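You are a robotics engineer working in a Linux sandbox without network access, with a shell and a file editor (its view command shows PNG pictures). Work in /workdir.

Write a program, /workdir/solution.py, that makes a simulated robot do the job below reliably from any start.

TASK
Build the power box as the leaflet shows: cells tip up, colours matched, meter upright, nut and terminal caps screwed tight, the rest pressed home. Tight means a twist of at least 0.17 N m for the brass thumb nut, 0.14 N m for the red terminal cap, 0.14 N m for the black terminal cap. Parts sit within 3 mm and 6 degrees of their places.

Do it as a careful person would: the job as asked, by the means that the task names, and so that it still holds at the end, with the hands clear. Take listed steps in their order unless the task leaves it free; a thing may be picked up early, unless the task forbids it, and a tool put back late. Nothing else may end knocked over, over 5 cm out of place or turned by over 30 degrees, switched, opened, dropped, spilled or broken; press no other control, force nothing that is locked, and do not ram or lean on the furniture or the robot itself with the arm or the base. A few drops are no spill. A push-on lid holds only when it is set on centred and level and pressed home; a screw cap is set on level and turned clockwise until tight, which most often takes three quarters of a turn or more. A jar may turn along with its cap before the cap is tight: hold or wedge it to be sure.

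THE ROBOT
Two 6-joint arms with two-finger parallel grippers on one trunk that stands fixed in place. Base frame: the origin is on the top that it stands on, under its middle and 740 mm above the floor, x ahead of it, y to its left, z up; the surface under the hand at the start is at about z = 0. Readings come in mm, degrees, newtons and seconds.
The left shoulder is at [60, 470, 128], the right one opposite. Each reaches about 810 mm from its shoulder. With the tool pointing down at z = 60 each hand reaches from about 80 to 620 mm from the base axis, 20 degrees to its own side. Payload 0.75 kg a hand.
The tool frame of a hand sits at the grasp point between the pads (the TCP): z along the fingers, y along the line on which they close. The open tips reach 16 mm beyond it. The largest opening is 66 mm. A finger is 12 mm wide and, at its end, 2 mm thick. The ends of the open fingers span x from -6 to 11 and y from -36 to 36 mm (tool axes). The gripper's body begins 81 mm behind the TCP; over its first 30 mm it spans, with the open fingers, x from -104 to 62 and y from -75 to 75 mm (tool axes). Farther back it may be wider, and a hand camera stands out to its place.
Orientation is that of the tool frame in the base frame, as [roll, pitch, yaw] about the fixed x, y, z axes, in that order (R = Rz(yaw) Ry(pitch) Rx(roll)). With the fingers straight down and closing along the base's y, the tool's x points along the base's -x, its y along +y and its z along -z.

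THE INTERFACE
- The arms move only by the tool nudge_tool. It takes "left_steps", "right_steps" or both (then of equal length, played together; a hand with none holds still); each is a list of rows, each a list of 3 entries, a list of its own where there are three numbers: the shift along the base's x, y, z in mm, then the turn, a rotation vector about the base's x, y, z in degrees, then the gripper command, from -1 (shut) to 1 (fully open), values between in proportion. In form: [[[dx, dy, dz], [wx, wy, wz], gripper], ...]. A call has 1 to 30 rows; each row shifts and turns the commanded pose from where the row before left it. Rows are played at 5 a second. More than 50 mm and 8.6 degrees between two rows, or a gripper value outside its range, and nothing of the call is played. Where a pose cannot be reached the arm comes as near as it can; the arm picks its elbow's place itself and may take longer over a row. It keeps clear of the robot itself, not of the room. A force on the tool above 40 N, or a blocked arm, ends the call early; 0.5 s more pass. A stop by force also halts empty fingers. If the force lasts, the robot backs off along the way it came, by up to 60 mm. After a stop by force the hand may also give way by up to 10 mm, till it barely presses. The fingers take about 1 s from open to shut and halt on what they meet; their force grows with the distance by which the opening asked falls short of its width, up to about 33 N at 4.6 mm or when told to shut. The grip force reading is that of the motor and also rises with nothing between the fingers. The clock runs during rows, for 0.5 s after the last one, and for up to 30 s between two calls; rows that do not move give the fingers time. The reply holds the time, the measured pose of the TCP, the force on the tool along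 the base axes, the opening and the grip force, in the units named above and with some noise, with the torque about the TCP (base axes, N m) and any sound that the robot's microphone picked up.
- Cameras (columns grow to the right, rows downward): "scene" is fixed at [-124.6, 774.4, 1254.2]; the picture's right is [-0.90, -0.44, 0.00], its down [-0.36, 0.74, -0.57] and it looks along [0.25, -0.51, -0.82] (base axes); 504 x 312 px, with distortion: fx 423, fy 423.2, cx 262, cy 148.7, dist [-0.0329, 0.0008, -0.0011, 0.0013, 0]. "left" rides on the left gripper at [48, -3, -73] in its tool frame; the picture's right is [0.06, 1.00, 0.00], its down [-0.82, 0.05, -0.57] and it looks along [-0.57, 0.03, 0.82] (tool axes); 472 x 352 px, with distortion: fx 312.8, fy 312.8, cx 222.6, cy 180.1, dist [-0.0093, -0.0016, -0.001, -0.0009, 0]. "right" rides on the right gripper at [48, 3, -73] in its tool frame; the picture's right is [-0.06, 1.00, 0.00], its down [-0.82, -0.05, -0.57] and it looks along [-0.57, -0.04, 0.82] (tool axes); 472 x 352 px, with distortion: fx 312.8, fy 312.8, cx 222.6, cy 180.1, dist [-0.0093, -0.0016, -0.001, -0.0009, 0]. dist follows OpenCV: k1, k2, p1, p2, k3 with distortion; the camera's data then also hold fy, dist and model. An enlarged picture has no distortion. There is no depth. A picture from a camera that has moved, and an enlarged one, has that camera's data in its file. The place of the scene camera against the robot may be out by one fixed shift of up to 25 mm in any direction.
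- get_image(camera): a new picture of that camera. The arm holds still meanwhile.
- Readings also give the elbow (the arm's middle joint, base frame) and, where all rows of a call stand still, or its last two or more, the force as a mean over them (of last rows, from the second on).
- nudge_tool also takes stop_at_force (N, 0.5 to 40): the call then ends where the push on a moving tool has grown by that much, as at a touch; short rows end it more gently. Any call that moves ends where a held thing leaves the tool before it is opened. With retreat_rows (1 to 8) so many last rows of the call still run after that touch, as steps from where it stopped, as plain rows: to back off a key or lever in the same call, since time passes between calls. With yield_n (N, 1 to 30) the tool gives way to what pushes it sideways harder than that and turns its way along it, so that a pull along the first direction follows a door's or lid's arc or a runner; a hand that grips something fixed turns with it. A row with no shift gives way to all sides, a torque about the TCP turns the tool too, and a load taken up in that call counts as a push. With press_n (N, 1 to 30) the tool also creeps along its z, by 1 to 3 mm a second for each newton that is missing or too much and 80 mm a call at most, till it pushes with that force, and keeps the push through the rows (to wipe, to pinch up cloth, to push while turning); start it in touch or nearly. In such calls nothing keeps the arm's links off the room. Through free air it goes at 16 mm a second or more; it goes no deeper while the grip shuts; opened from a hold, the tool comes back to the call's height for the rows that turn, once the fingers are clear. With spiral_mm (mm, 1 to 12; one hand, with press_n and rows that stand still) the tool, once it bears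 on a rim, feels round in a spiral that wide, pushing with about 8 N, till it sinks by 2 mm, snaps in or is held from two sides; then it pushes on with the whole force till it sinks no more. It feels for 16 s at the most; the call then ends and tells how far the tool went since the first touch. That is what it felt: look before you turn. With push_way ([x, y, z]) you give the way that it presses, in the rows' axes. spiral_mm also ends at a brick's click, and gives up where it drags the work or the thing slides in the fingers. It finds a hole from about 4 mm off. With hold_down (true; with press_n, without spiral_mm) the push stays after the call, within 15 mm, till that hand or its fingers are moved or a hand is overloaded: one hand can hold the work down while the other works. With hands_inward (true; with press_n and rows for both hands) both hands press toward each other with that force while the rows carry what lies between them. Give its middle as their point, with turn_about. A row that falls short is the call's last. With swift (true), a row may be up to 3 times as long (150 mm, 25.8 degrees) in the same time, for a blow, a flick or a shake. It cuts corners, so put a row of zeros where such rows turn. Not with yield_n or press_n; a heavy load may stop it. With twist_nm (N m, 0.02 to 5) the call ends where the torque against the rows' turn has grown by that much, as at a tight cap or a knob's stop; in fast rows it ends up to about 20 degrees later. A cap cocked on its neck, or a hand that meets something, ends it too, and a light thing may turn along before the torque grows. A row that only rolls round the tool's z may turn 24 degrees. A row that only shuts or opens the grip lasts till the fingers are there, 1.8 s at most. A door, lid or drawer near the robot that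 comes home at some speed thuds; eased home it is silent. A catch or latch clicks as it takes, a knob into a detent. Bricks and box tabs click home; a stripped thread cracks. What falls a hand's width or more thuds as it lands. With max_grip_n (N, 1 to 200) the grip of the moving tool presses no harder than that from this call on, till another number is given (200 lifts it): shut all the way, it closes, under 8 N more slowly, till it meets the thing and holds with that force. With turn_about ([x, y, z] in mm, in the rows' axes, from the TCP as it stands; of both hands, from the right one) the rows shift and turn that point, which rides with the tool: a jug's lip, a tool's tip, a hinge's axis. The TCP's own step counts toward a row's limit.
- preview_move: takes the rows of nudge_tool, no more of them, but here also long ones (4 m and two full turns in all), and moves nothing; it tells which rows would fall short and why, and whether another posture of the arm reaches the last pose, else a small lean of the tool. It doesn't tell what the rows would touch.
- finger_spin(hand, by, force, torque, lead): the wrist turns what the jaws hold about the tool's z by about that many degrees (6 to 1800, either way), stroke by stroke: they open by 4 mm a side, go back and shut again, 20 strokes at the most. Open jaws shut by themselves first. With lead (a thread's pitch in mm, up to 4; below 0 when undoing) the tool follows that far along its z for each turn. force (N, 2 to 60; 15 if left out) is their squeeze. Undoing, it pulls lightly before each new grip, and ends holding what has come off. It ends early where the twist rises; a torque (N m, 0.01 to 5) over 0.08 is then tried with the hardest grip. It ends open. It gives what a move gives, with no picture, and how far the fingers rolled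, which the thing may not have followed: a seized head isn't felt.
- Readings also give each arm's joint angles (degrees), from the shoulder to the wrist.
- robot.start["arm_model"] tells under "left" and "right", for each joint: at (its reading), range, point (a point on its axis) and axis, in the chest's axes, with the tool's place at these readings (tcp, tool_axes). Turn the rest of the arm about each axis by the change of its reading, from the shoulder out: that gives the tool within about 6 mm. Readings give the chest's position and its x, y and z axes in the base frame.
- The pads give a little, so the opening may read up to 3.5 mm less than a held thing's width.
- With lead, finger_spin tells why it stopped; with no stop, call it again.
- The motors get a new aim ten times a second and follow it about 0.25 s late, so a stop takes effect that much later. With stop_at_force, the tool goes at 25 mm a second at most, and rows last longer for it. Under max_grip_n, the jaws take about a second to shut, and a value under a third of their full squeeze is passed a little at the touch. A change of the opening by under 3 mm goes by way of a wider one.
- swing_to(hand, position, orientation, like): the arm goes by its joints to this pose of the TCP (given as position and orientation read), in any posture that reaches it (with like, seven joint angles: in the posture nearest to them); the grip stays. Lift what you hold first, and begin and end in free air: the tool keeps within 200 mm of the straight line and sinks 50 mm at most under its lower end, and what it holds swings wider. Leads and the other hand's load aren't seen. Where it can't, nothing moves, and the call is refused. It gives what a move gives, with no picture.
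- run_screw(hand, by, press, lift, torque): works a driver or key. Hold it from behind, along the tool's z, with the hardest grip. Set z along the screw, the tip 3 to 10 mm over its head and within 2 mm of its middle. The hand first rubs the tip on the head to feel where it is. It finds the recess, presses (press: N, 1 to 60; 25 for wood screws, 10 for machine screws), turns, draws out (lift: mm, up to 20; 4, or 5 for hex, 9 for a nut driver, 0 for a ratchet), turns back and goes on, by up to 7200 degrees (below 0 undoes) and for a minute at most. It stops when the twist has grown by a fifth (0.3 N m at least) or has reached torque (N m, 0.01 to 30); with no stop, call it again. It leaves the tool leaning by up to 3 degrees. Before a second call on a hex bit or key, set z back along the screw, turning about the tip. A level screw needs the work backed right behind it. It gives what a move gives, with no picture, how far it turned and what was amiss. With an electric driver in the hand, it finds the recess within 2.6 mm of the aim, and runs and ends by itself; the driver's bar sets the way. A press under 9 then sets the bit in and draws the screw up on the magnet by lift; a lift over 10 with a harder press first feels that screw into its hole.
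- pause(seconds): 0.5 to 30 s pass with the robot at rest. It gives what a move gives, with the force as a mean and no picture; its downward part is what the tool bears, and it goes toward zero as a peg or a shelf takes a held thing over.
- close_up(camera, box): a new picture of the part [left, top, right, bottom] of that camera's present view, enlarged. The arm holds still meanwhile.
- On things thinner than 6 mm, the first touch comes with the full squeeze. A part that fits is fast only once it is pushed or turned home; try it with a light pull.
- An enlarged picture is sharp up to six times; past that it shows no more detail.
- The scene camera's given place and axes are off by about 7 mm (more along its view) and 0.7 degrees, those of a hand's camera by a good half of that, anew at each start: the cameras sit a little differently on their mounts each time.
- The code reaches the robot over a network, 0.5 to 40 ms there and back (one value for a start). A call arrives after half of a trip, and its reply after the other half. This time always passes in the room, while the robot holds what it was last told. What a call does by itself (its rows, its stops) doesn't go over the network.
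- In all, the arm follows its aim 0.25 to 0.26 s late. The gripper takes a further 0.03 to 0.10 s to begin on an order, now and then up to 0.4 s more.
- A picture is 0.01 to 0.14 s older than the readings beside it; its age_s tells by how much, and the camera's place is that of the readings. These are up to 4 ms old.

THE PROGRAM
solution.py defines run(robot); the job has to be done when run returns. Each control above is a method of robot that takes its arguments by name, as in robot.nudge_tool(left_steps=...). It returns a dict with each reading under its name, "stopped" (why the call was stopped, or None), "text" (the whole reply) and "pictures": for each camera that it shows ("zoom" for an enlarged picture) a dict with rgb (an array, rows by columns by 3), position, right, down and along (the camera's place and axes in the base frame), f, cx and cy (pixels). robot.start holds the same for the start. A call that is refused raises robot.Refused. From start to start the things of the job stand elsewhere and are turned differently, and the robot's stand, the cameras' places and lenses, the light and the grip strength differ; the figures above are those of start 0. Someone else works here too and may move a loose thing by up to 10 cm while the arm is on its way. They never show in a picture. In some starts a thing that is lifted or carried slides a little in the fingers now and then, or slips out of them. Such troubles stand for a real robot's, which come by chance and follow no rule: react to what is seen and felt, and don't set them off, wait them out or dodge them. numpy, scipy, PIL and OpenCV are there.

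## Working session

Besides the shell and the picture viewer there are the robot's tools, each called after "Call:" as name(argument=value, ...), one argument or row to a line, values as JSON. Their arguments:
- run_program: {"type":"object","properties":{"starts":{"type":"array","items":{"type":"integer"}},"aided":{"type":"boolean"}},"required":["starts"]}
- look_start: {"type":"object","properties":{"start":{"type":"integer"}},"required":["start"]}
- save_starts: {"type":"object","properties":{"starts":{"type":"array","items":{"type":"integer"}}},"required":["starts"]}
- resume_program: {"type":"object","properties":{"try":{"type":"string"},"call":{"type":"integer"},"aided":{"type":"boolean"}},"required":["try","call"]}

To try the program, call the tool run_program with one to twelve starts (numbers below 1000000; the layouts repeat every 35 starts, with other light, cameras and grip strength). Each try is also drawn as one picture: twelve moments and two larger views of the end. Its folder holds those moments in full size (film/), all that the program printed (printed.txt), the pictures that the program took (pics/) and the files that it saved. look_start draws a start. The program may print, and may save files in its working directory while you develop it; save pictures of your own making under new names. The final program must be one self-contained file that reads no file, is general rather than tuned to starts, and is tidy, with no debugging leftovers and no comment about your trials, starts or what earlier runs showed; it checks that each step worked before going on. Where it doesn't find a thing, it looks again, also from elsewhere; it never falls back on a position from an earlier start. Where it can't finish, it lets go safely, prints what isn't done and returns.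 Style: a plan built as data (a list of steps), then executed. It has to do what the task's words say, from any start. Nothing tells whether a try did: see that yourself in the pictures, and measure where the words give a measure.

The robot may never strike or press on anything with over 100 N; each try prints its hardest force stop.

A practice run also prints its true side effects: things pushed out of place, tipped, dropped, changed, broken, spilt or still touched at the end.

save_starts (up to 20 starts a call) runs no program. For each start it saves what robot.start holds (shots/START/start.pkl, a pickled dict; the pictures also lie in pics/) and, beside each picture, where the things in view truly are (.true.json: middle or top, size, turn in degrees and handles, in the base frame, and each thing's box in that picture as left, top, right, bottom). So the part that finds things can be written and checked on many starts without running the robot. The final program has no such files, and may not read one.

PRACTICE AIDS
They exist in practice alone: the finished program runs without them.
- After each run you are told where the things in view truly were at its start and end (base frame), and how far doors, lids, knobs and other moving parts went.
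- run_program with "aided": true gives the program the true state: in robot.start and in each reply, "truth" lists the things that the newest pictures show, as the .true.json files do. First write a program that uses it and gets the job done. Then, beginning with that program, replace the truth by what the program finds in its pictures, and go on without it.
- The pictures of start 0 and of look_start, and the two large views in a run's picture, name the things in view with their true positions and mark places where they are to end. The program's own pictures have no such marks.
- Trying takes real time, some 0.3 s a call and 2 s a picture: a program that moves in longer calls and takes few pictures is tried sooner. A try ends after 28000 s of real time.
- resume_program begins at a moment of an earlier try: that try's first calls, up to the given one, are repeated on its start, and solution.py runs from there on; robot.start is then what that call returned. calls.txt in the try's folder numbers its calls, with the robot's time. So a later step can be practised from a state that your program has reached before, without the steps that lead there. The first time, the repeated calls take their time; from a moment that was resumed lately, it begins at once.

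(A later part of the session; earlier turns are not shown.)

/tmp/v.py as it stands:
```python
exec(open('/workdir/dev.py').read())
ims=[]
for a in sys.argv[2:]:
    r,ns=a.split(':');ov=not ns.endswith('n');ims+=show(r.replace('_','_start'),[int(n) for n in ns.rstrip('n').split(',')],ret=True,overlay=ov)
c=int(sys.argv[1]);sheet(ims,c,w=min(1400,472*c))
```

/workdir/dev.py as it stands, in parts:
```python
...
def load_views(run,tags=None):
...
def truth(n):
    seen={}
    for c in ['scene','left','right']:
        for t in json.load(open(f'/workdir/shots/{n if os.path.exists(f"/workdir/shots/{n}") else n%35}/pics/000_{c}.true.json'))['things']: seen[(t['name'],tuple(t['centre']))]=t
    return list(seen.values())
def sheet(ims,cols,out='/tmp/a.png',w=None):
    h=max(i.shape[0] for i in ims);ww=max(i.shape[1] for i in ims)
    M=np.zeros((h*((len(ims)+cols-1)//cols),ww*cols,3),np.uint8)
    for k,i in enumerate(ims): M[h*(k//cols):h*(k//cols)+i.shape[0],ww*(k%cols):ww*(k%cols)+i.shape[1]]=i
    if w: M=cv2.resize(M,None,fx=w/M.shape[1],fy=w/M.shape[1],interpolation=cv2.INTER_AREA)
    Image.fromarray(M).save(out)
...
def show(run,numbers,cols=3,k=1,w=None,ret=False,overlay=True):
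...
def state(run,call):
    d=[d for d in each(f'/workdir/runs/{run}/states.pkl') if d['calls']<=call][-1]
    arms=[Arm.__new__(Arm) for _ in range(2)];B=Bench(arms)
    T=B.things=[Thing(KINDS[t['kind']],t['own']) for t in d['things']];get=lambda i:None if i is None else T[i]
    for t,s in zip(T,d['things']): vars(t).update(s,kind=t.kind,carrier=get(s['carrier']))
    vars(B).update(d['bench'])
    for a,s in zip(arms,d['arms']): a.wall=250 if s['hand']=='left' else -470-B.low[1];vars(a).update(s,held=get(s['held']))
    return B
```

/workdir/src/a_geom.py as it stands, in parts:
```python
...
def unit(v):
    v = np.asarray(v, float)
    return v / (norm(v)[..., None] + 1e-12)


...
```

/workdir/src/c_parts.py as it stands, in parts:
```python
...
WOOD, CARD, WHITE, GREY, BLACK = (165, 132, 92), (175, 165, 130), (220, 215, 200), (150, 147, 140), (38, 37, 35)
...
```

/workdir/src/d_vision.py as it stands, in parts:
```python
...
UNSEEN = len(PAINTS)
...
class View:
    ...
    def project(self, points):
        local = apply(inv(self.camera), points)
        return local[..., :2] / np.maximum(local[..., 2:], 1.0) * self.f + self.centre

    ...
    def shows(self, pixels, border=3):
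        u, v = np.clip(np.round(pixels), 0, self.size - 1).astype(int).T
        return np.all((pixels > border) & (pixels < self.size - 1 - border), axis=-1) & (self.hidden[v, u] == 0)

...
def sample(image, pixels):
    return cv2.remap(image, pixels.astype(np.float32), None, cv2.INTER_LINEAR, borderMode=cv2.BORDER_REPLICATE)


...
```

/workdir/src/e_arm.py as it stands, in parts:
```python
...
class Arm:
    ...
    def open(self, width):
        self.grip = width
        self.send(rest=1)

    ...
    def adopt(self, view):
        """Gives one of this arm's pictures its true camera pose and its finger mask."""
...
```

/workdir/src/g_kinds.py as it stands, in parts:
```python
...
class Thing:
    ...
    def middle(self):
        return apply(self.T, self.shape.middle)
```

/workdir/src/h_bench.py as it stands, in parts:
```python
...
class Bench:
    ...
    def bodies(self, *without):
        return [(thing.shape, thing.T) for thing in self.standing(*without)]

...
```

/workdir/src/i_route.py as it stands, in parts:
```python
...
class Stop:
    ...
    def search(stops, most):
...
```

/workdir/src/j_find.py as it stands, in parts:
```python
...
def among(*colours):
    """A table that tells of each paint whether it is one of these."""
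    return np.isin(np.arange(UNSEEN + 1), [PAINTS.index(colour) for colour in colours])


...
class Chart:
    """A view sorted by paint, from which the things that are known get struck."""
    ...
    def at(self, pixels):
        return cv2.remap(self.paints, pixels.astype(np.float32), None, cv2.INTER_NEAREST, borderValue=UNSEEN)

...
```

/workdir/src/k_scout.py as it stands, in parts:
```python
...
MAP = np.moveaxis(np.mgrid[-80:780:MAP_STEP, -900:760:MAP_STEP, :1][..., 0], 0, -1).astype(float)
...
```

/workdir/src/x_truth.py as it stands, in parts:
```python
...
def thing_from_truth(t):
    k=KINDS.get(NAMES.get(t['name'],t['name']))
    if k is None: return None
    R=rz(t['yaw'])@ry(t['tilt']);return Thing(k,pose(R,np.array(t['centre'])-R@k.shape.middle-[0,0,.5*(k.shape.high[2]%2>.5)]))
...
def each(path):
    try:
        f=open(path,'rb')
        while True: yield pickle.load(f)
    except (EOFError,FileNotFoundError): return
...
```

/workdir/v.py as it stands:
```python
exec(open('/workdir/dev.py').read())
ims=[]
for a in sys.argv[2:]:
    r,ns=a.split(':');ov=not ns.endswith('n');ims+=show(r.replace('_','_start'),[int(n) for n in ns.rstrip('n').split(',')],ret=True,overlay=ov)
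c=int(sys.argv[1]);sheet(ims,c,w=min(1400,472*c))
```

```bash
cd /workdir && ./py v.py 3 025_14:176,177,180 025_18:200,215,216 && awk '$1>=357 && $1<=425' runs/025_start18/log.txt | grep -v -E ' settle ' | sed -E 's/ +/ /g' | cut -c1-200 | head -50
```

```text
 357 320.7 INSPECT cell view 196 0.6 119 [-0.5 0.4 1.4 | 1.7 0.4 -0.1] []
 357 320.7 TRUTH cell [-0.47 -0.44 0. ] yaw -157.0 tilt 0 [20.0, 85.0] carrier [340.0, -18.0, 53.0] -91.0
 357 320.7 ===== 5 cell
 357 320.7 route cell 154 [('left', '[256.2 396.8 16.8 | 171.7 -20.1 90.4]', '[164.0 131.4 18.7 | 180.0 -18.0 150.0]'), ('left', '[144.1 142.8 20.7 | -180.0 45.0 150.0]', '[306.2 3.0 88.0 | -179.9 -45
 357 320.7 route cell 78 [('left', '[259.8 419.5 19.7 | -170.2 42.3 94.7]', '[306.2 3.0 88.0 | -179.9 -45.0 14.6]')]
 357 320.7 route yellow fuse 31 [('left', '[295.7 409.5 33.3 | -179.9 -8.5 143.6]', '[367.7 427.5 33.6 | -179.9 -8.5 143.6]')]
 357 320.7 travel left [-18.35 -6.16 129.04 5.5 65.91 19.22] level 100 slack 0.53
 358 327.6 > nudge_ {'left_steps': 20} [300.89 406.81 72.72] F [ 1.9 -1.1 4.9] M [0.2, 0.36, -0.03] w 21.8 0.1 
 359 327.6 locate yellow fuse view 197 0.69 1.0 known 0.64 best yellow fuse 0.75 [ 0.32 0.65 0.08 0.07 -0.12 0.77]
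 360 328.4 > nudge_ {'left_steps': 1} [300.53 407.31 63.28] F [0.9 0.1 5.2] M [0.2, 0.32, -0.09] w 21.8 0.2 
 361 329.8 > nudge_ {'left_steps': 4} [297.36 409.69 34.56] F [ 1.8 -0.4 6.4] M [0.06, 0.33, 0.09] w 21.8 0.0 
 362 330.5 > nudge_ {'left_steps': 1} [294.93 410.51 32.25] F [-7.5 1.9 -1.2] M [-0.26, -0.33, 0.05] w 21.8 0.2 
 363 331.4 > nudge_ {'left_steps': 1} [295.94 410.24 33.15] F [ 3.1 -0.6 -4.6] M [0.1, 0.37, 0.03] w 21.8 0.0 
 364 331.4 between view 198 0.65 1.0 [ 0.77 0.02 0.46 -0.09 -0.38 -0.06]
 365 332.4 > nudge_ {'left_steps': 1} [296.64 410.76 33.85] F [0.5 0.5 0.2] M [0.1, 0.07, -0.04] w 7.8 32.9 
 365 332.4 gripped 7.8 of 9
 365 332.4 travel left [-11.51 6.2 117.18 6.73 65.94 25.48] level 0 slack 3.47
 366 333.9 > nudge_ {'left_steps': 5} [368.32 428.94 58.74] F [-8.7 1.3 -0.7] M [-0.18, -0.36, 0.01] w 7.8 33.2 
 367 333.9 gauge view 199 0.71 83 [ 0.36 0.19 0.2 0.67 -0.06 0.18] loose 0.71 [ 0.32 0.2 0.27 0.69 -0.06 0.16]
 368 335.2 > nudge_ {'left_steps': 3} [367.86 428.34 42.17] F [1. 0.8 4.9] M [-0.05, 0.31, 0.08] w 7.8 32.6 
 369 335.9 > nudge_ {'left_steps': 1} [372.06 426.92 40.79] F [ 2.7 -0.1 -2.6] M [0.0, 0.33, 0.09] w 7.8 33.2 
 370 337.3 > nudge_ {'left_steps': 4} [370.35 427.09 33.7 ] F [-5.8 1.8 8.9] M [-0.09, -0.33, -0.04] w 7.8 32.8 
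 370 337.3 sink 10.01 left 2.92 bearing 7.48
 370 337.3 put [367.0 429.4 0.1 | -0.3 0.1 53.9] [364.5 429.7 0.1 | -0.5 0.1 53.6]
 371 338.2 > nudge_ {'left_steps': 1} [369.45 427.47 31.01] F [-1.4 0.8 2.7] M [-0.02, -0.04, 0.02] w 20.7 0.0 
 372 339.6 > nudge_ {'left_steps': 4} [375.14 423.55 70.84] F [-0.5 1. -8.3] M [-0.01, -0.39, -0.05] w 20.7 0.2 
 372 339.6 route cell 78 [('left', '[259.8 419.5 19.7 | -170.2 42.3 94.7]', '[306.2 3.0 88.0 | -179.9 -45.0 14.6]')]
 372 339.6 travel left [ 24.69 1.01 139.83 -33.44 72.41 138.08] level 100 slack 5.35
 373 343.9 > nudge_ {'left_steps': 15} [263.82 445.57 49.03] F [1.5 0.8 6. ] M [-0.21, 0.24, -0.23] w 29.9 0.0 
 374 343.9 locate cell view 200 0.25 1.0 known 0.72 best cell 0.31 [ 2.12 -10.45 2.46 3.17 -0.2 -1.53]
 374 343.9 TROUBLE the cell is not where it was seen
 375 345.7 > nudge_ {'left_steps': 4} [267.68 468.45 74.9 ] F [ 0. -1.5 -7.4] M [0.22, -0.26, 0.19] w 29.9 0.1 
 375 345.7 travel left [-39.35 3.19 65.76 42.78 108.94 127.23] level 0 slack 1.94
 376 349.5 > nudge_ {'left_steps': 16} [410.29 350.61 374.21] F [ -8.1 8.3 -10.4] M [-0.24, -0.2, -0.31] w 66.0 0.1 
 390 349.5 survey 1 ['tray 0.67 343,241', 'blue fuse 0.70 499,250', 'knob 0.74 443,70', 'nut 0.73 182,-174', 'outlet 0.84 183,-72', 'yellow fuse 0.75 366,429', 'relay 0.65 202,212', 'meter 0.74 351,-3
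 390 349.5 route cell 88 [('left', '[258.5 421.9 19.4 | -179.6 -40.9 -93.1]', '[309.7 3.9 91.6 | 179.9 45.0 -165.4]')]
 390 349.5 route cell 88 [('left', '[258.5 421.9 19.4 | -179.6 -40.9 -93.1]', '[309.7 3.9 91.6 | 179.9 45.0 -165.4]')]
 390 349.5 route cell 88 [('left', '[258.5 421.9 19.4 | -179.6 -40.9 -93.1]', '[309.7 3.9 91.6 | 179.9 45.0 -165.4]')]
 390 349.5 travel left [ 26.67 -3.15 143.54 -34.93 68.94 -34.5 ] level 70 slack 8.04
 391 362.0 > nudge_ {'left_steps': 30} [260.7 447.97 66.47] F [0.7 1. 4.4] M [-0.13, 0.2, -0.23] w 29.9 0.0 
 392 362.9 > nudge_ {'left_steps': 2} [259.79 447.55 49.56] F [1.4 1.2 6.4] M [-0.08, 0.22, -0.24] w 29.9 0.1 
 393 362.9 locate cell view 215 0.74 0.86 known 0.66 best cell 0.8 [ 0.68 0.61 -1.29 0.6 0.5 1.11]
 394 363.8 > nudge_ {'left_steps': 1} [264.63 447.8 44.38] F [ 4.1 8. 19.8] M [2.65, -0.04, -0.1] w 29.9 0.1 
 395 364.9 > nudge_ {'left_steps': 4} [270.34 448.1 42.96] F [ 0.5 -0.8 2.6] M [1.28, -0.23, 0.35] w 29.9 0.1 STOP stopped in row 3 (left hand): the force on the tool passed its limit at 41 N (the rea
 395 364.9 TROUBLE the left arm was stopped: stopped in row 3 (left hand): the force on the tool passed its limit at 41 N (the readings are from after the stop); the commanded pose is now the measured
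 396 366.2 > nudge_ {'left_steps': 4} [268.26 470.18 70.95] F [ 0.5 -1.3 -8.2] M [0.19, -0.26, 0.2] w 29.9 0.1 stops so far: 1, the hardest at 41 N
 396 366.2 route cell 92 [('left', '[258.1 406.1 19.4 | -179.7 31.3 88.4]', '[307.5 3.4 75.4 | -179.8 -54.0 14.5]')]
 396 366.2 route cell 92 [('left', '[258.1 406.1 19.4 | -179.7 31.3 88.4]', '[307.5 3.4 75.4 | -179.8 -54.0 14.5]')]
 396 366.2 route cell 92 [('left', '[258.1 406.1 19.4 | -179.7 31.3 88.4]', '[307.5 3.4 75.4 | -179.8 -54.0 14.5]')]
 396 366.2 travel left [ 15.22 -11.55 145.88 -31.68 62.1 130.39] level 0 slack 4.11
```

View /tmp/a.png

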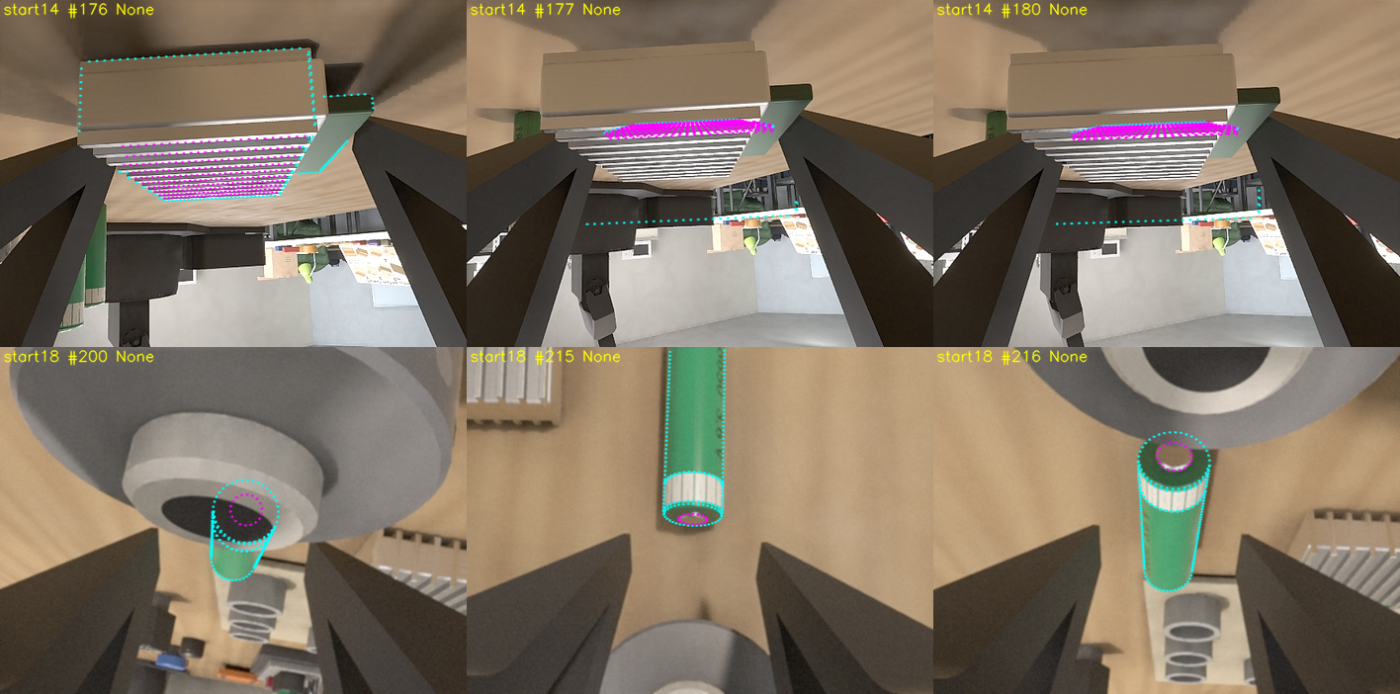

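```bash
cd /workdir && cat > /tmp/s.py <<'E'
exec(open('/workdir/dev.py').read())
from collections import Counter
c=Counter()
for n in range(35):
    for t in truth(n):
        if thing_from_truth(t) is None: c[t['name']]+=1; 
print(c)
ims=[]
for n in range(35):
    im=np.array(Image.open(f'shots/{n}/pics/000_scene.png'))[:,:,:3].copy()
    im=np.ascontiguousarray(im[20:260,60:400]);cv2.putText(im,str(n),(3,16),0,.6,(255,255,0),2);ims.append(im)
sheet(ims,6,w=2000)
E
./py /tmp/s.py
```

```text
Counter()
```

View /tmp/a.png

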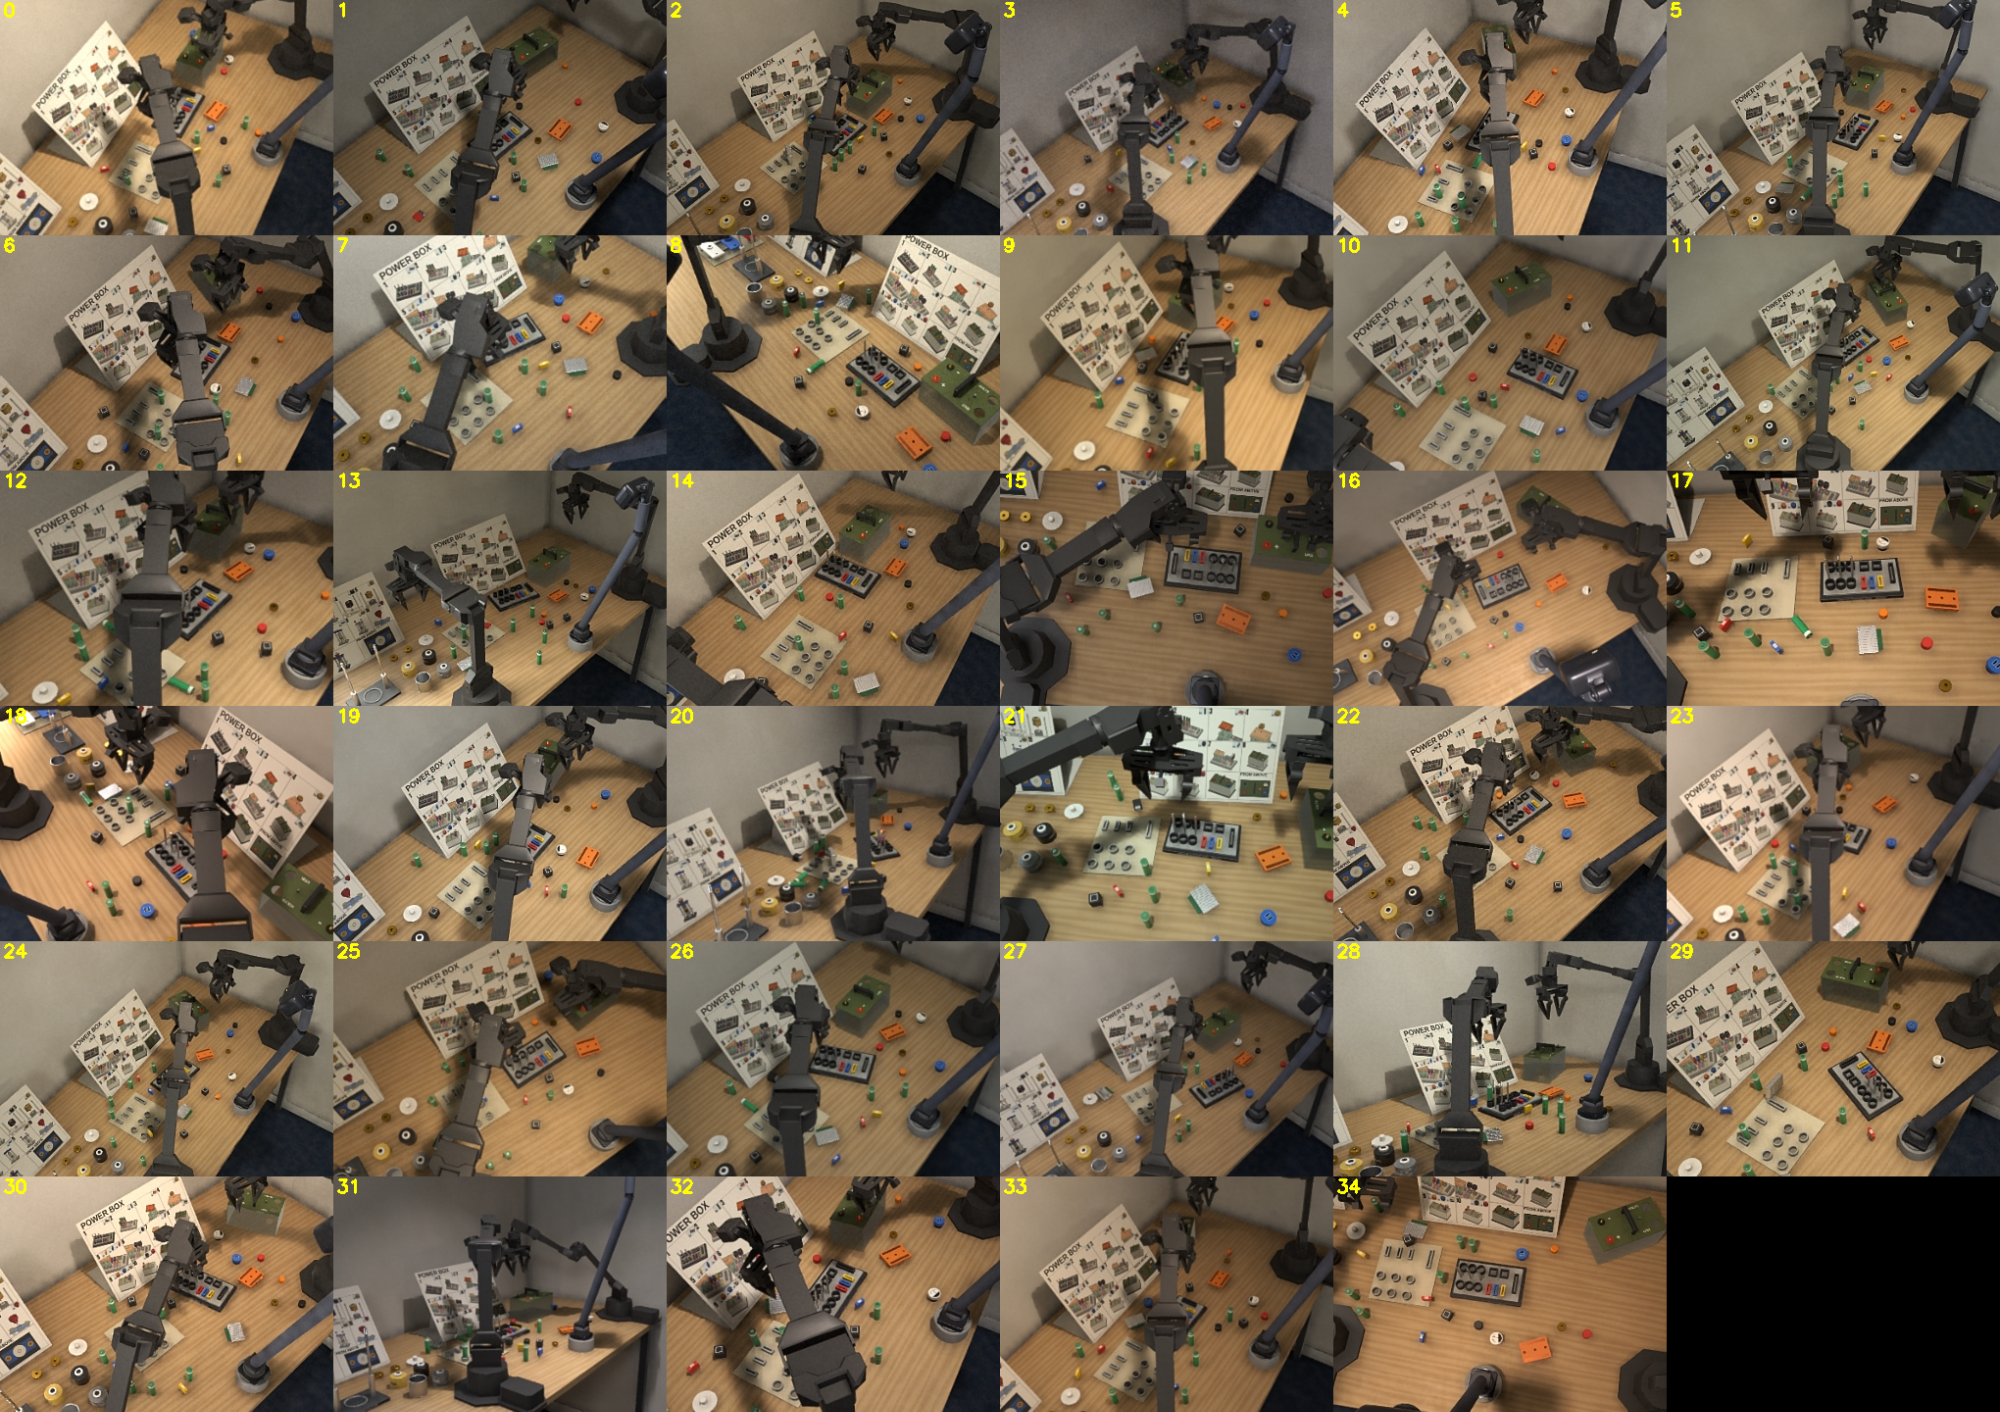

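```bash
cd /workdir && cat > clut.py <<'E'
exec(open('/workdir/dev.py').read())
ims=[]
for run in sys.argv[1:]:
    run=run.replace('_','_start')
    d=next(each(f'/workdir/runs/{run}/states.pkl'));B=state(run,d['calls'])
    V=[v for v in load_views(run,lambda x,n:x['f']<320 and x['call']<=d['calls'])]
    A={a.hand:a for a in B.arms}
    G=np.moveaxis(np.mgrid[700:0:-1.5,760:150:-1.5,:1][...,0],0,-1)
    best=np.zeros(G.shape[:2]);im=np.zeros((*G.shape[:2],3),np.uint8)
    for v in V:
        v.arm.errors=A[v.hand].errors;v.arm.adopt(v)
        px=v.project(G);w=-unit(G-v.camera[:3,3])[...,2]*v.shows(px.reshape(-1,2)).reshape(G.shape[:2])
        m=w>best;im[m]=sample(v.rgb,px)[m];best=np.maximum(best,w)
    P=lambda p:(int((760-p[1])/1.5),int((700-p[0])/1.5))
    for p in B.clutter: cv2.circle(im,P(p),1,(255,0,255) if p[2]>45 else (0,255,255),-1)
    for v in V: cv2.circle(im,P(v.camera[:3,3]),4,(255,255,0),1)
    cv2.putText(im,run,(3,16),0,.5,(255,255,0),1);ims.append(im)
sheet(ims,4)
E
./py clut.py 025_18 025_2 025_5 025_8 025_13 025_20 025_26 025_32
```

```text
(no output)
```

View /tmp/a.png

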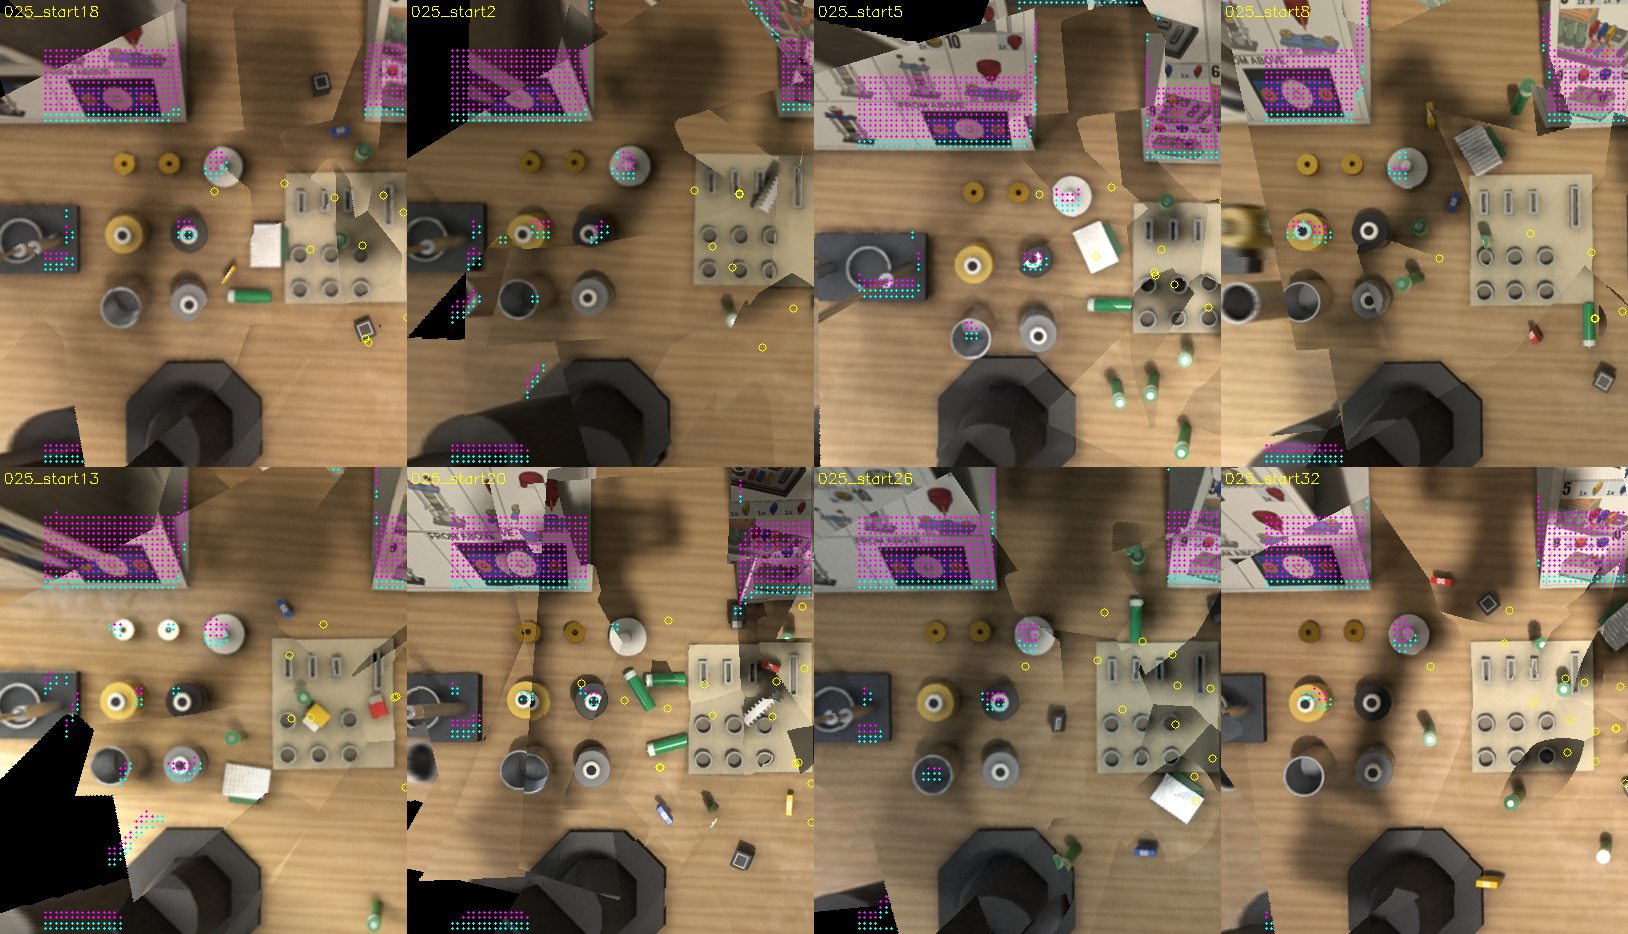

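```bash
cd /workdir && cat > clut2.py <<'E'
exec(open('/workdir/dev.py').read())
ims=[]
for run in sys.argv[1:]:
    run=run.replace('_','_start')
    d=next(each(f'/workdir/runs/{run}/states.pkl'));B=state(run,d['calls'])
    V=[v for v in load_views(run,lambda x,n:x['f']<320 and x['call']<=d['calls'])]
    A={a.hand:a for a in B.arms}
    n=np.zeros((3,*MAP.shape[:2]))
    for v in V:
        v.arm.errors=A[v.hand].errors;v.arm.gains=A[v.hand].gains;v.arm.adopt(v)
        p=Chart(v,B.bodies()).at(v.project(MAP))
        n+=[p!=UNSEEN,among(WOOD)[p],among(CARD)[p]]
    im=np.dstack([(n[0]-n[1]-n[2]),n[1],n[2]])/np.maximum(n[0],1)[...,None]*255
    im=cv2.resize(im[::-1,::-1].astype(np.uint8),None,fx=3,fy=3,interpolation=0)
    cv2.putText(im,run+' %d'%len(V),(3,16),0,.5,(255,255,255),1);ims.append(im)
    print(run,[(t.kind.name,round(t.score,2),*t.middle[:2].astype(int).tolist()) for t in B.things if t.middle[1]>400])
sheet(ims,3)
E
./py clut2.py 025_18 025_2 025_5 025_8 025_13 025_20 025_26 025_32 025_4
```

```text
025_start18 [('yellow fuse', np.float64(0.64), 292, 411), ('wider nut', np.float64(0.74), 453, 569), ('wider nut', np.float64(0.72), 454, 504)]
025_start2 [('wider nut', np.float64(0.68), 455, 503), ('wider nut', np.float64(0.72), 455, 569)]
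025_start5 [('wider nut', np.float64(0.64), 412, 453), ('wider nut', np.float64(0.67), 412, 518)]
025_start8 [('blue fuse', np.float64(0.82), 392, 412), ('cell', np.float64(0.63), 354, 458), ('cell', np.float64(0.68), 285, 463), ('wider nut', np.float64(0.73), 450, 558), ('wider nut', np.float64(0.72), 449, 622), ('yellow fuse', np.float64(0.72), 516, 444)]
025_start13 []
025_start20 [('cell', np.float64(0.77), 365, 410), ('wider nut', np.float64(0.7), 449, 508), ('wider nut', np.float64(0.68), 448, 569), ('charger', np.float64(0.42), 439, 422)]
025_start26 [('wider nut', np.float64(0.67), 450, 509), ('wider nut', np.float64(0.68), 449, 573)]
025_start32 [('red fuse', np.float64(0.72), 526, 423), ('cell', np.float64(0.64), 306, 447), ('wider nut', np.float64(0.73), 450, 558), ('wider nut', np.float64(0.66), 448, 622)]
025_start4 [('wider nut', np.float64(0.74), 451, 573), ('wider nut', np.float64(0.69), 451, 508)]
```

View /tmp/a.png

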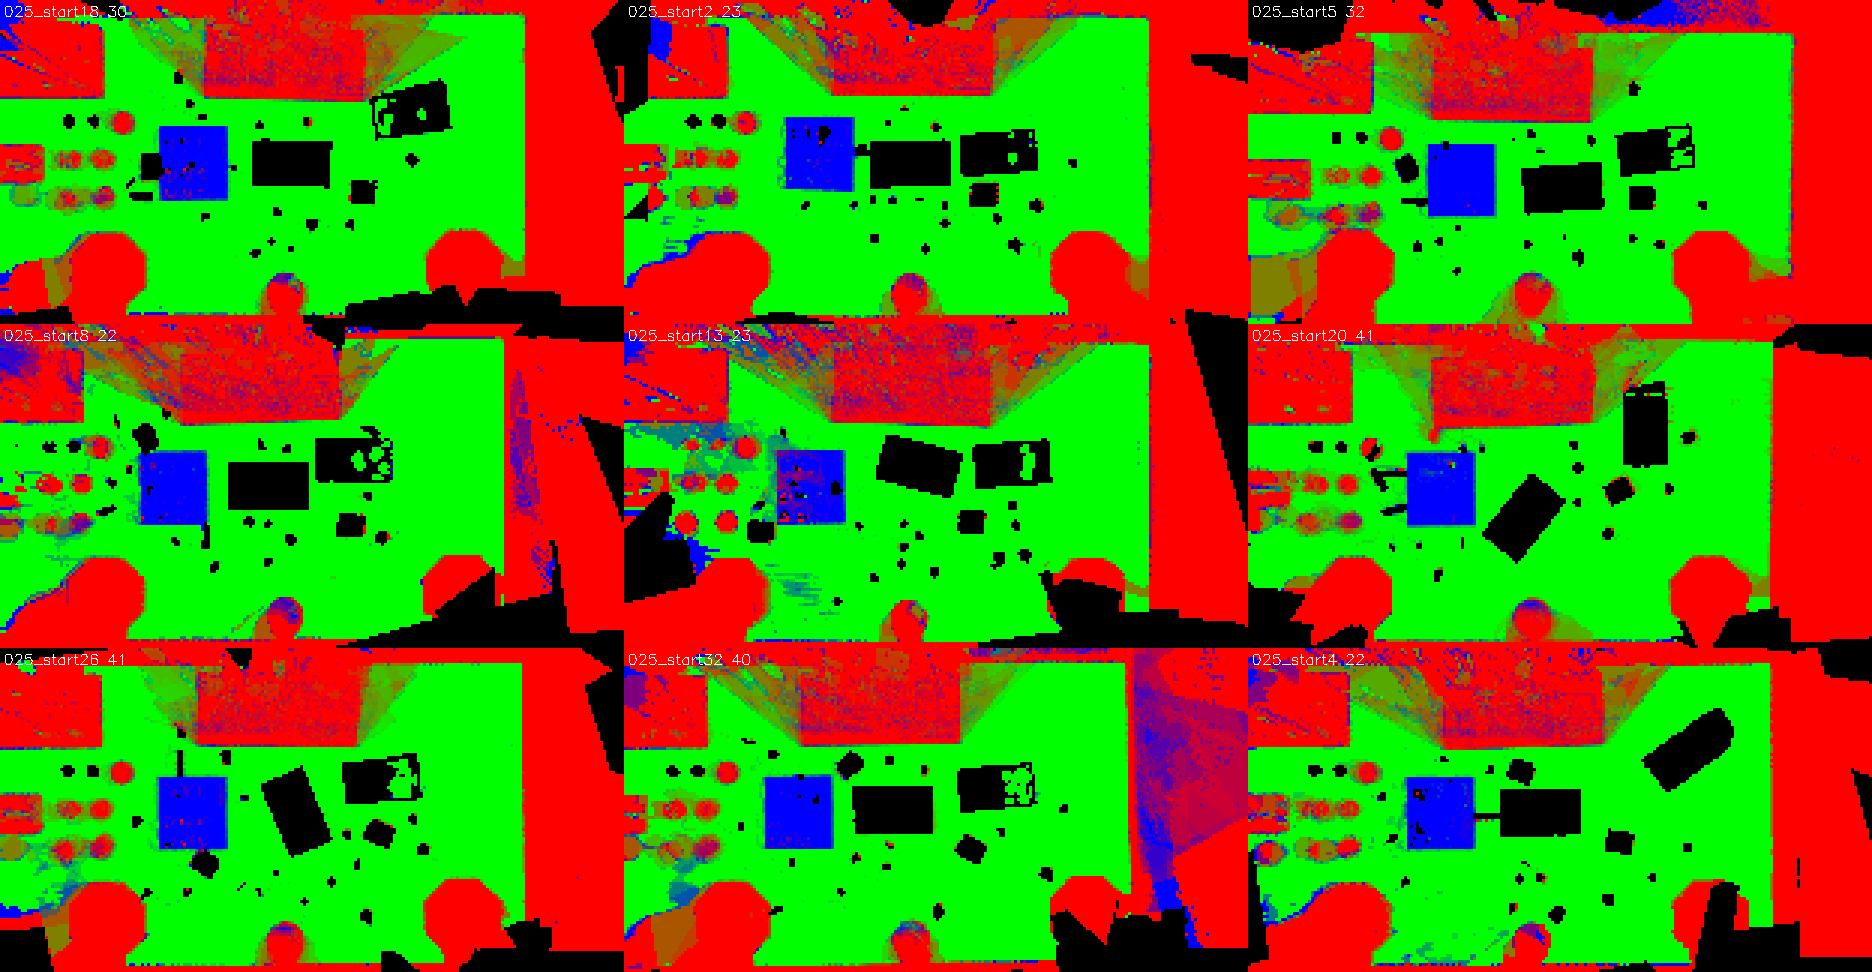

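```bash
cd /workdir && ./taps 025 3 | cut -c1-330; awk '$1>=190 && $1<=260' runs/025_start20/log.txt | grep -v -E ' settle | > nudge' | sed -E 's/ +/ /g' | cut -c1-200 | head -30
```

```text
1 yellow ray -179.9 -36.0 -4.0  (0.8,-0.8 8) (0.8,0.9 8) (0.2,0.4 8) (-1.5,-1.6 9) (0.4,-8.8 0) (-0.4,-1.0 6) (-1.2,0.2 2) (-0.3,-2.2 0)
1 relay ray -180.0 17.6 -93.9  (0.4,-0.0 7) (-0.0,-0.1 7) (-0.5,0.6 7) (-1.4,1.2 9) (-0.1,0.1 6)
1 charger ray -179.6 36.1 176.5  (0.3,-0.3 10) (0.4,0.1 9) (-0.4,0.3 10) (0.4,-0.8 10) (0.1,-1.0 6)
10 knob ray 179.9 0.0 -164.9  (0.1,-0.6 13) (0.2,-0.2 13) (0.1,0.0 12) (-0.0,0.1 12) (-6.3,-2.1 4) (-2.7,-1.7 8) (-2.2,1.1 19) (14.9,4.8 47) (-4.2,15.1 64)
13 knob ray 180.0 9.0 -105.1  (1.3,1.0 10) (0.7,1.6 12) (2.4,0.5 7)
13 red ray 179.6 -63.2 -14.8  (0.8,1.4 20) (-0.2,1.2 20) (0.4,-0.0 19) (0.5,0.5 19) (12.3,-8.3 5) (0.5,0.7 18) (0.0,-1.4 17) (0.7,-1.3 16) (-1.6,-1.8 13) (2.4,-3.6 12) (0.0,0.4 18) (0.0,-1.5 15)
13 red ray 179.0 -35.8 -15.5  (-1.4,3.3 11) (-1.3,1.1 12) (-0.3,1.4 17) (-0.5,-0.1 8)
13 black ray -179.8 -36.1 30.7  (0.3,0.2 14) (-1.1,0.5 11) (1.1,-0.5 5)
14 relay ray -180.0 0.0 -178.5  (0.5,0.7 7) (0.3,0.9 7) (-1.7,-0.6 11) (1.7,1.1 7) (1.1,1.1 2)
18 plate ray 179.9 18.1 -90.4  (0.3,0.4 20) (-0.6,0.5 20) (-0.3,0.0 20) (1.0,0.5 20) (-1.6,-1.8 -1)
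2 nut ray 179.9 8.6 120.6  (-0.2,-0.6 11) (1.9,0.5 11) (0.9,1.2 8)
20 red ray 180.0 0.0 51.5  (-0.5,0.5 13) (0.9,-0.5 12) (-1.5,-1.0 13) (-1.7,-1.0 13) (-0.4,-3.0 10) (-0.6,-1.5 11) (-0.1,0.3 10) (-0.6,4.6 10) (-5.1,2.0 6) (0.2,-1.8 4) (1.3,1.0 15) (-1.3,2.9 11)
20 red ray -179.9 8.6 -128.7  (0.0,-0.2 8) (-0.1,0.1 8) (0.0,0.5 8) (0.1,0.1 9) (-0.2,1.3 1)
20 blue ray -180.0 -9.1 -38.8  (-2.9,2.2 7) (-3.2,1.3 5) (9.0,-1.8 16) (2.7,4.1 4)
20 yellow ray -179.8 -45.1 141.7  (1.7,2.4 18) (1.4,2.9 17) (1.2,1.7 14) (0.3,1.5 13) (-0.5,0.2 7) (-0.2,1.7 2) (-0.2,-1.2 -4)
32 relay ray -179.7 9.1 91.1  (2.2,1.6 12) (2.0,-0.1 12) (0.3,-1.0 6)
32 charger ray -179.8 35.7 -178.9  (0.0,-0.6 9) (-0.2,0.4 10) (0.6,-0.6 8)
4 red ray 179.4 -9.2 -88.7  (0.8,-0.2 9) (-1.4,-0.5 14) (-2.4,-1.9 13) (0.9,-1.2 12) (1.3,0.5 4)
4 black ray 179.7 -63.1 -103.4  (4.2,-1.2 19) (2.3,-0.6 18) (1.2,0.1 16) (1.3,0.6 15) (8.1,9.8 4) (0.7,-3.0 9) (1.0,0.9 9) (-0.7,-0.0 10) (-0.3,-2.1 10) (4.3,8.2 2) (-3.1,-1.7 11) (0.7,-0.0 8)
5 cell ray -179.8 -17.9 -115.7  (-0.2,-0.4 16) (0.0,0.8 16) (1.3,-0.3 16) (-3.1,1.7 13) (-1.1,0.9 0)
8 red ray -179.8 -53.8 30.6  (-3.6,8.4 17) (3.6,0.8 16) (-0.4,3.7 14) (3.1,1.9 11) (1.3,-9.7 -7) (-5.9,-12.3 11)
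 190 187.1 survey 28 ['red cap 0.64 395,-120', 'knob 0.76 304,-117', 'nut 0.71 454,-107', 'plate 0.67 334,-223', 'meter 0.82 473,-412', 'yellow fuse 0.79 196,186', 'outlet 0.86 220,-198', 'tray 0.71 3
 190 187.1 ===== 8 red fuse
 190 187.1 route red fuse 38 [('left', '[397.8 212.5 39.1 | -179.9 -0.6 65.8]', '[250.2 -3.4 55.0 | 180.0 0.0 51.5]')]
 190 187.1 travel left [-38.14 17.48 95.05 0.63 66.14 77.51] level 0 slack 4.38
 192 193.2 locate red fuse view 137 0.8 0.92 known 0.77 best red fuse 0.86 [ 2.29 -1.65 -1.83 0.64 0.18 -0.65]
 196 196.2 between view 138 0.76 0.86 [-0.26 0.06 -0.34 -1.19 0.04 0.13]
 197 197.4 gripped 7.9 of 9
 197 197.4 travel left [-68.92 32.95 55.56 1.04 91.31 61.29] level 0 slack 4.34
 199 199.7 sight view 139 0.59 724 [ 0.65 -0.7 0.45 -0.34 0.26 0.04] [264.4 22.6 0.3 | -0.4 -0.0 -38.5]
 199 199.7 travel left [-68.69 34.03 65.31 0.69 80.26 61.33] level 0 slack 4.8
 201 201.1 sight view 140 0.65 938 [-0.15 -0.09 -0.11 -0.08 0.01 0.02] [264.3 22.5 0.1 | -0.5 -0.0 -38.5]
 202 201.1 gauge view 141 0.55 84 [-0.77 0.28 -0.44 1.11 -0.54 -0.01] loose 0.55 [-0.69 0.29 -0.5 1.17 -0.85 0.05]
 205 203.2 gauge view 142 0.48 84 [ 0.28 -1.17 0.16 -0.13 0.42 -0.32] loose 0.6 [ -0.18 -0.83 -0.07 -0.19 -23.74 -0.97]
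 206 203.2 sight view 143 0.66 767 [-0.09 0.08 0.01 -0.03 0.01 -0.01] [264.2 22.6 0.1 | -0.5 -0.1 -38.5]
 214 209.1 over [0.6 0.4 19.0 | -21.6 -0.8 0.4] [0. 0.]
 214 209.1 TRUTH red fuse [-0.26 9.91 16. ] yaw 141.0 tilt 3 [37.0, 71.0] carrier [266.0, 21.0, 53.0] -38.0
 215 210.4 sink 12.98 left 6.92 bearing 4.61
 216 211.3 SUNK red fuse 0 -1.68 [-0.5 0.5 12.7 | -21.3 -0.5 0.3]
 217 212.5 sink -5 left 2.55 bearing -11.29
 218 212.5 gauge view 144 0.72 30 [-0.1 -0.18 -0.05 -0.02 0. 0.05] loose 0.73 [-0.21 -0.19 -0.07 -0.02 -1.16 -0.13]
 219 212.5 sight view 145 0.62 780 [-0.09 0.15 0.02 0.02 -0.02 0.02] [264.1 22.7 0.1 | -0.5 -0.1 -38.5]
 227 218.6 over [1.6 -0.6 19.7 | -21.8 -2.1 -0.7] [ 0.25 -0.25]
 227 218.6 TRUTH red fuse [ 0.35 9.12 17. ] yaw 140.0 tilt 3 [38.0, 72.0] carrier [266.0, 21.0, 53.0] -38.0
 228 219.9 sink 13.74 left 6.68 bearing 1.32
 229 221.1 sink 6.68 left 6.47 bearing 3.51
 230 222.0 SUNK red fuse 1 -1.35 [0.9 -0.5 12.3 | -21.6 -1.6 -0.9]
 231 223.1 sink -5 left 5.22 bearing -10.36
 232 223.1 gauge view 146 0.72 31 [-0.05 -0.37 -0.03 -0.05 -0.02 -0.51] loose 0.72 [-0.29 -0.34 -0.07 -0.04 -2.41 -0.58]
 233 223.1 sight view 147 0.63 768 [-0.06 0.03 -0.13 0. -0.01 0.02] [264.1 22.7 0.0 | -0.5 -0.1 -38.5]
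 241 229.0 over [1.1 -1.0 23.6 | -22.4 -2.8 -0.4] [-0.25 -0.5 ]
```

```bash
cd /workdir && cat > /tmp/s.py <<'E'
exec(open('/workdir/dev.py').read())
L=[];n=0
for d in sorted(glob.glob('runs/025_*')):
    run=d[5:];first=True
    for l in open(d+'/log.txt'):
        if 'gripped' in l: first=True
        if 'SUNK' in l: first=False
        m=re.search(r'gauge view (\d+) (\S+) (\d+) \[(.*?)\] loose (\S+) \[(.*?)\]',l)
        if m:
            n+=1
            if float(m[5])>1.15*float(m[2])+.02: L.append((run,int(m[1]),first,m[2],m[5],np.array(m[6].split(),float)))
print(n,len(L),sum(x[2] for x in L))
ims=[]
for run,v,first,a,b,c in L:
    im=show(run,[v],ret=True)[0];cv2.putText(im,'%s %s>%s sw%.0f x%.0f'%('FIRST'*first,a,b,c[4],c[0]),(3,44),0,.8,(255,255,0),2);ims.append(im)
sheet(ims[:48],8,w=2000)
E
./py /tmp/s.py
```

```text
386 66 27
```

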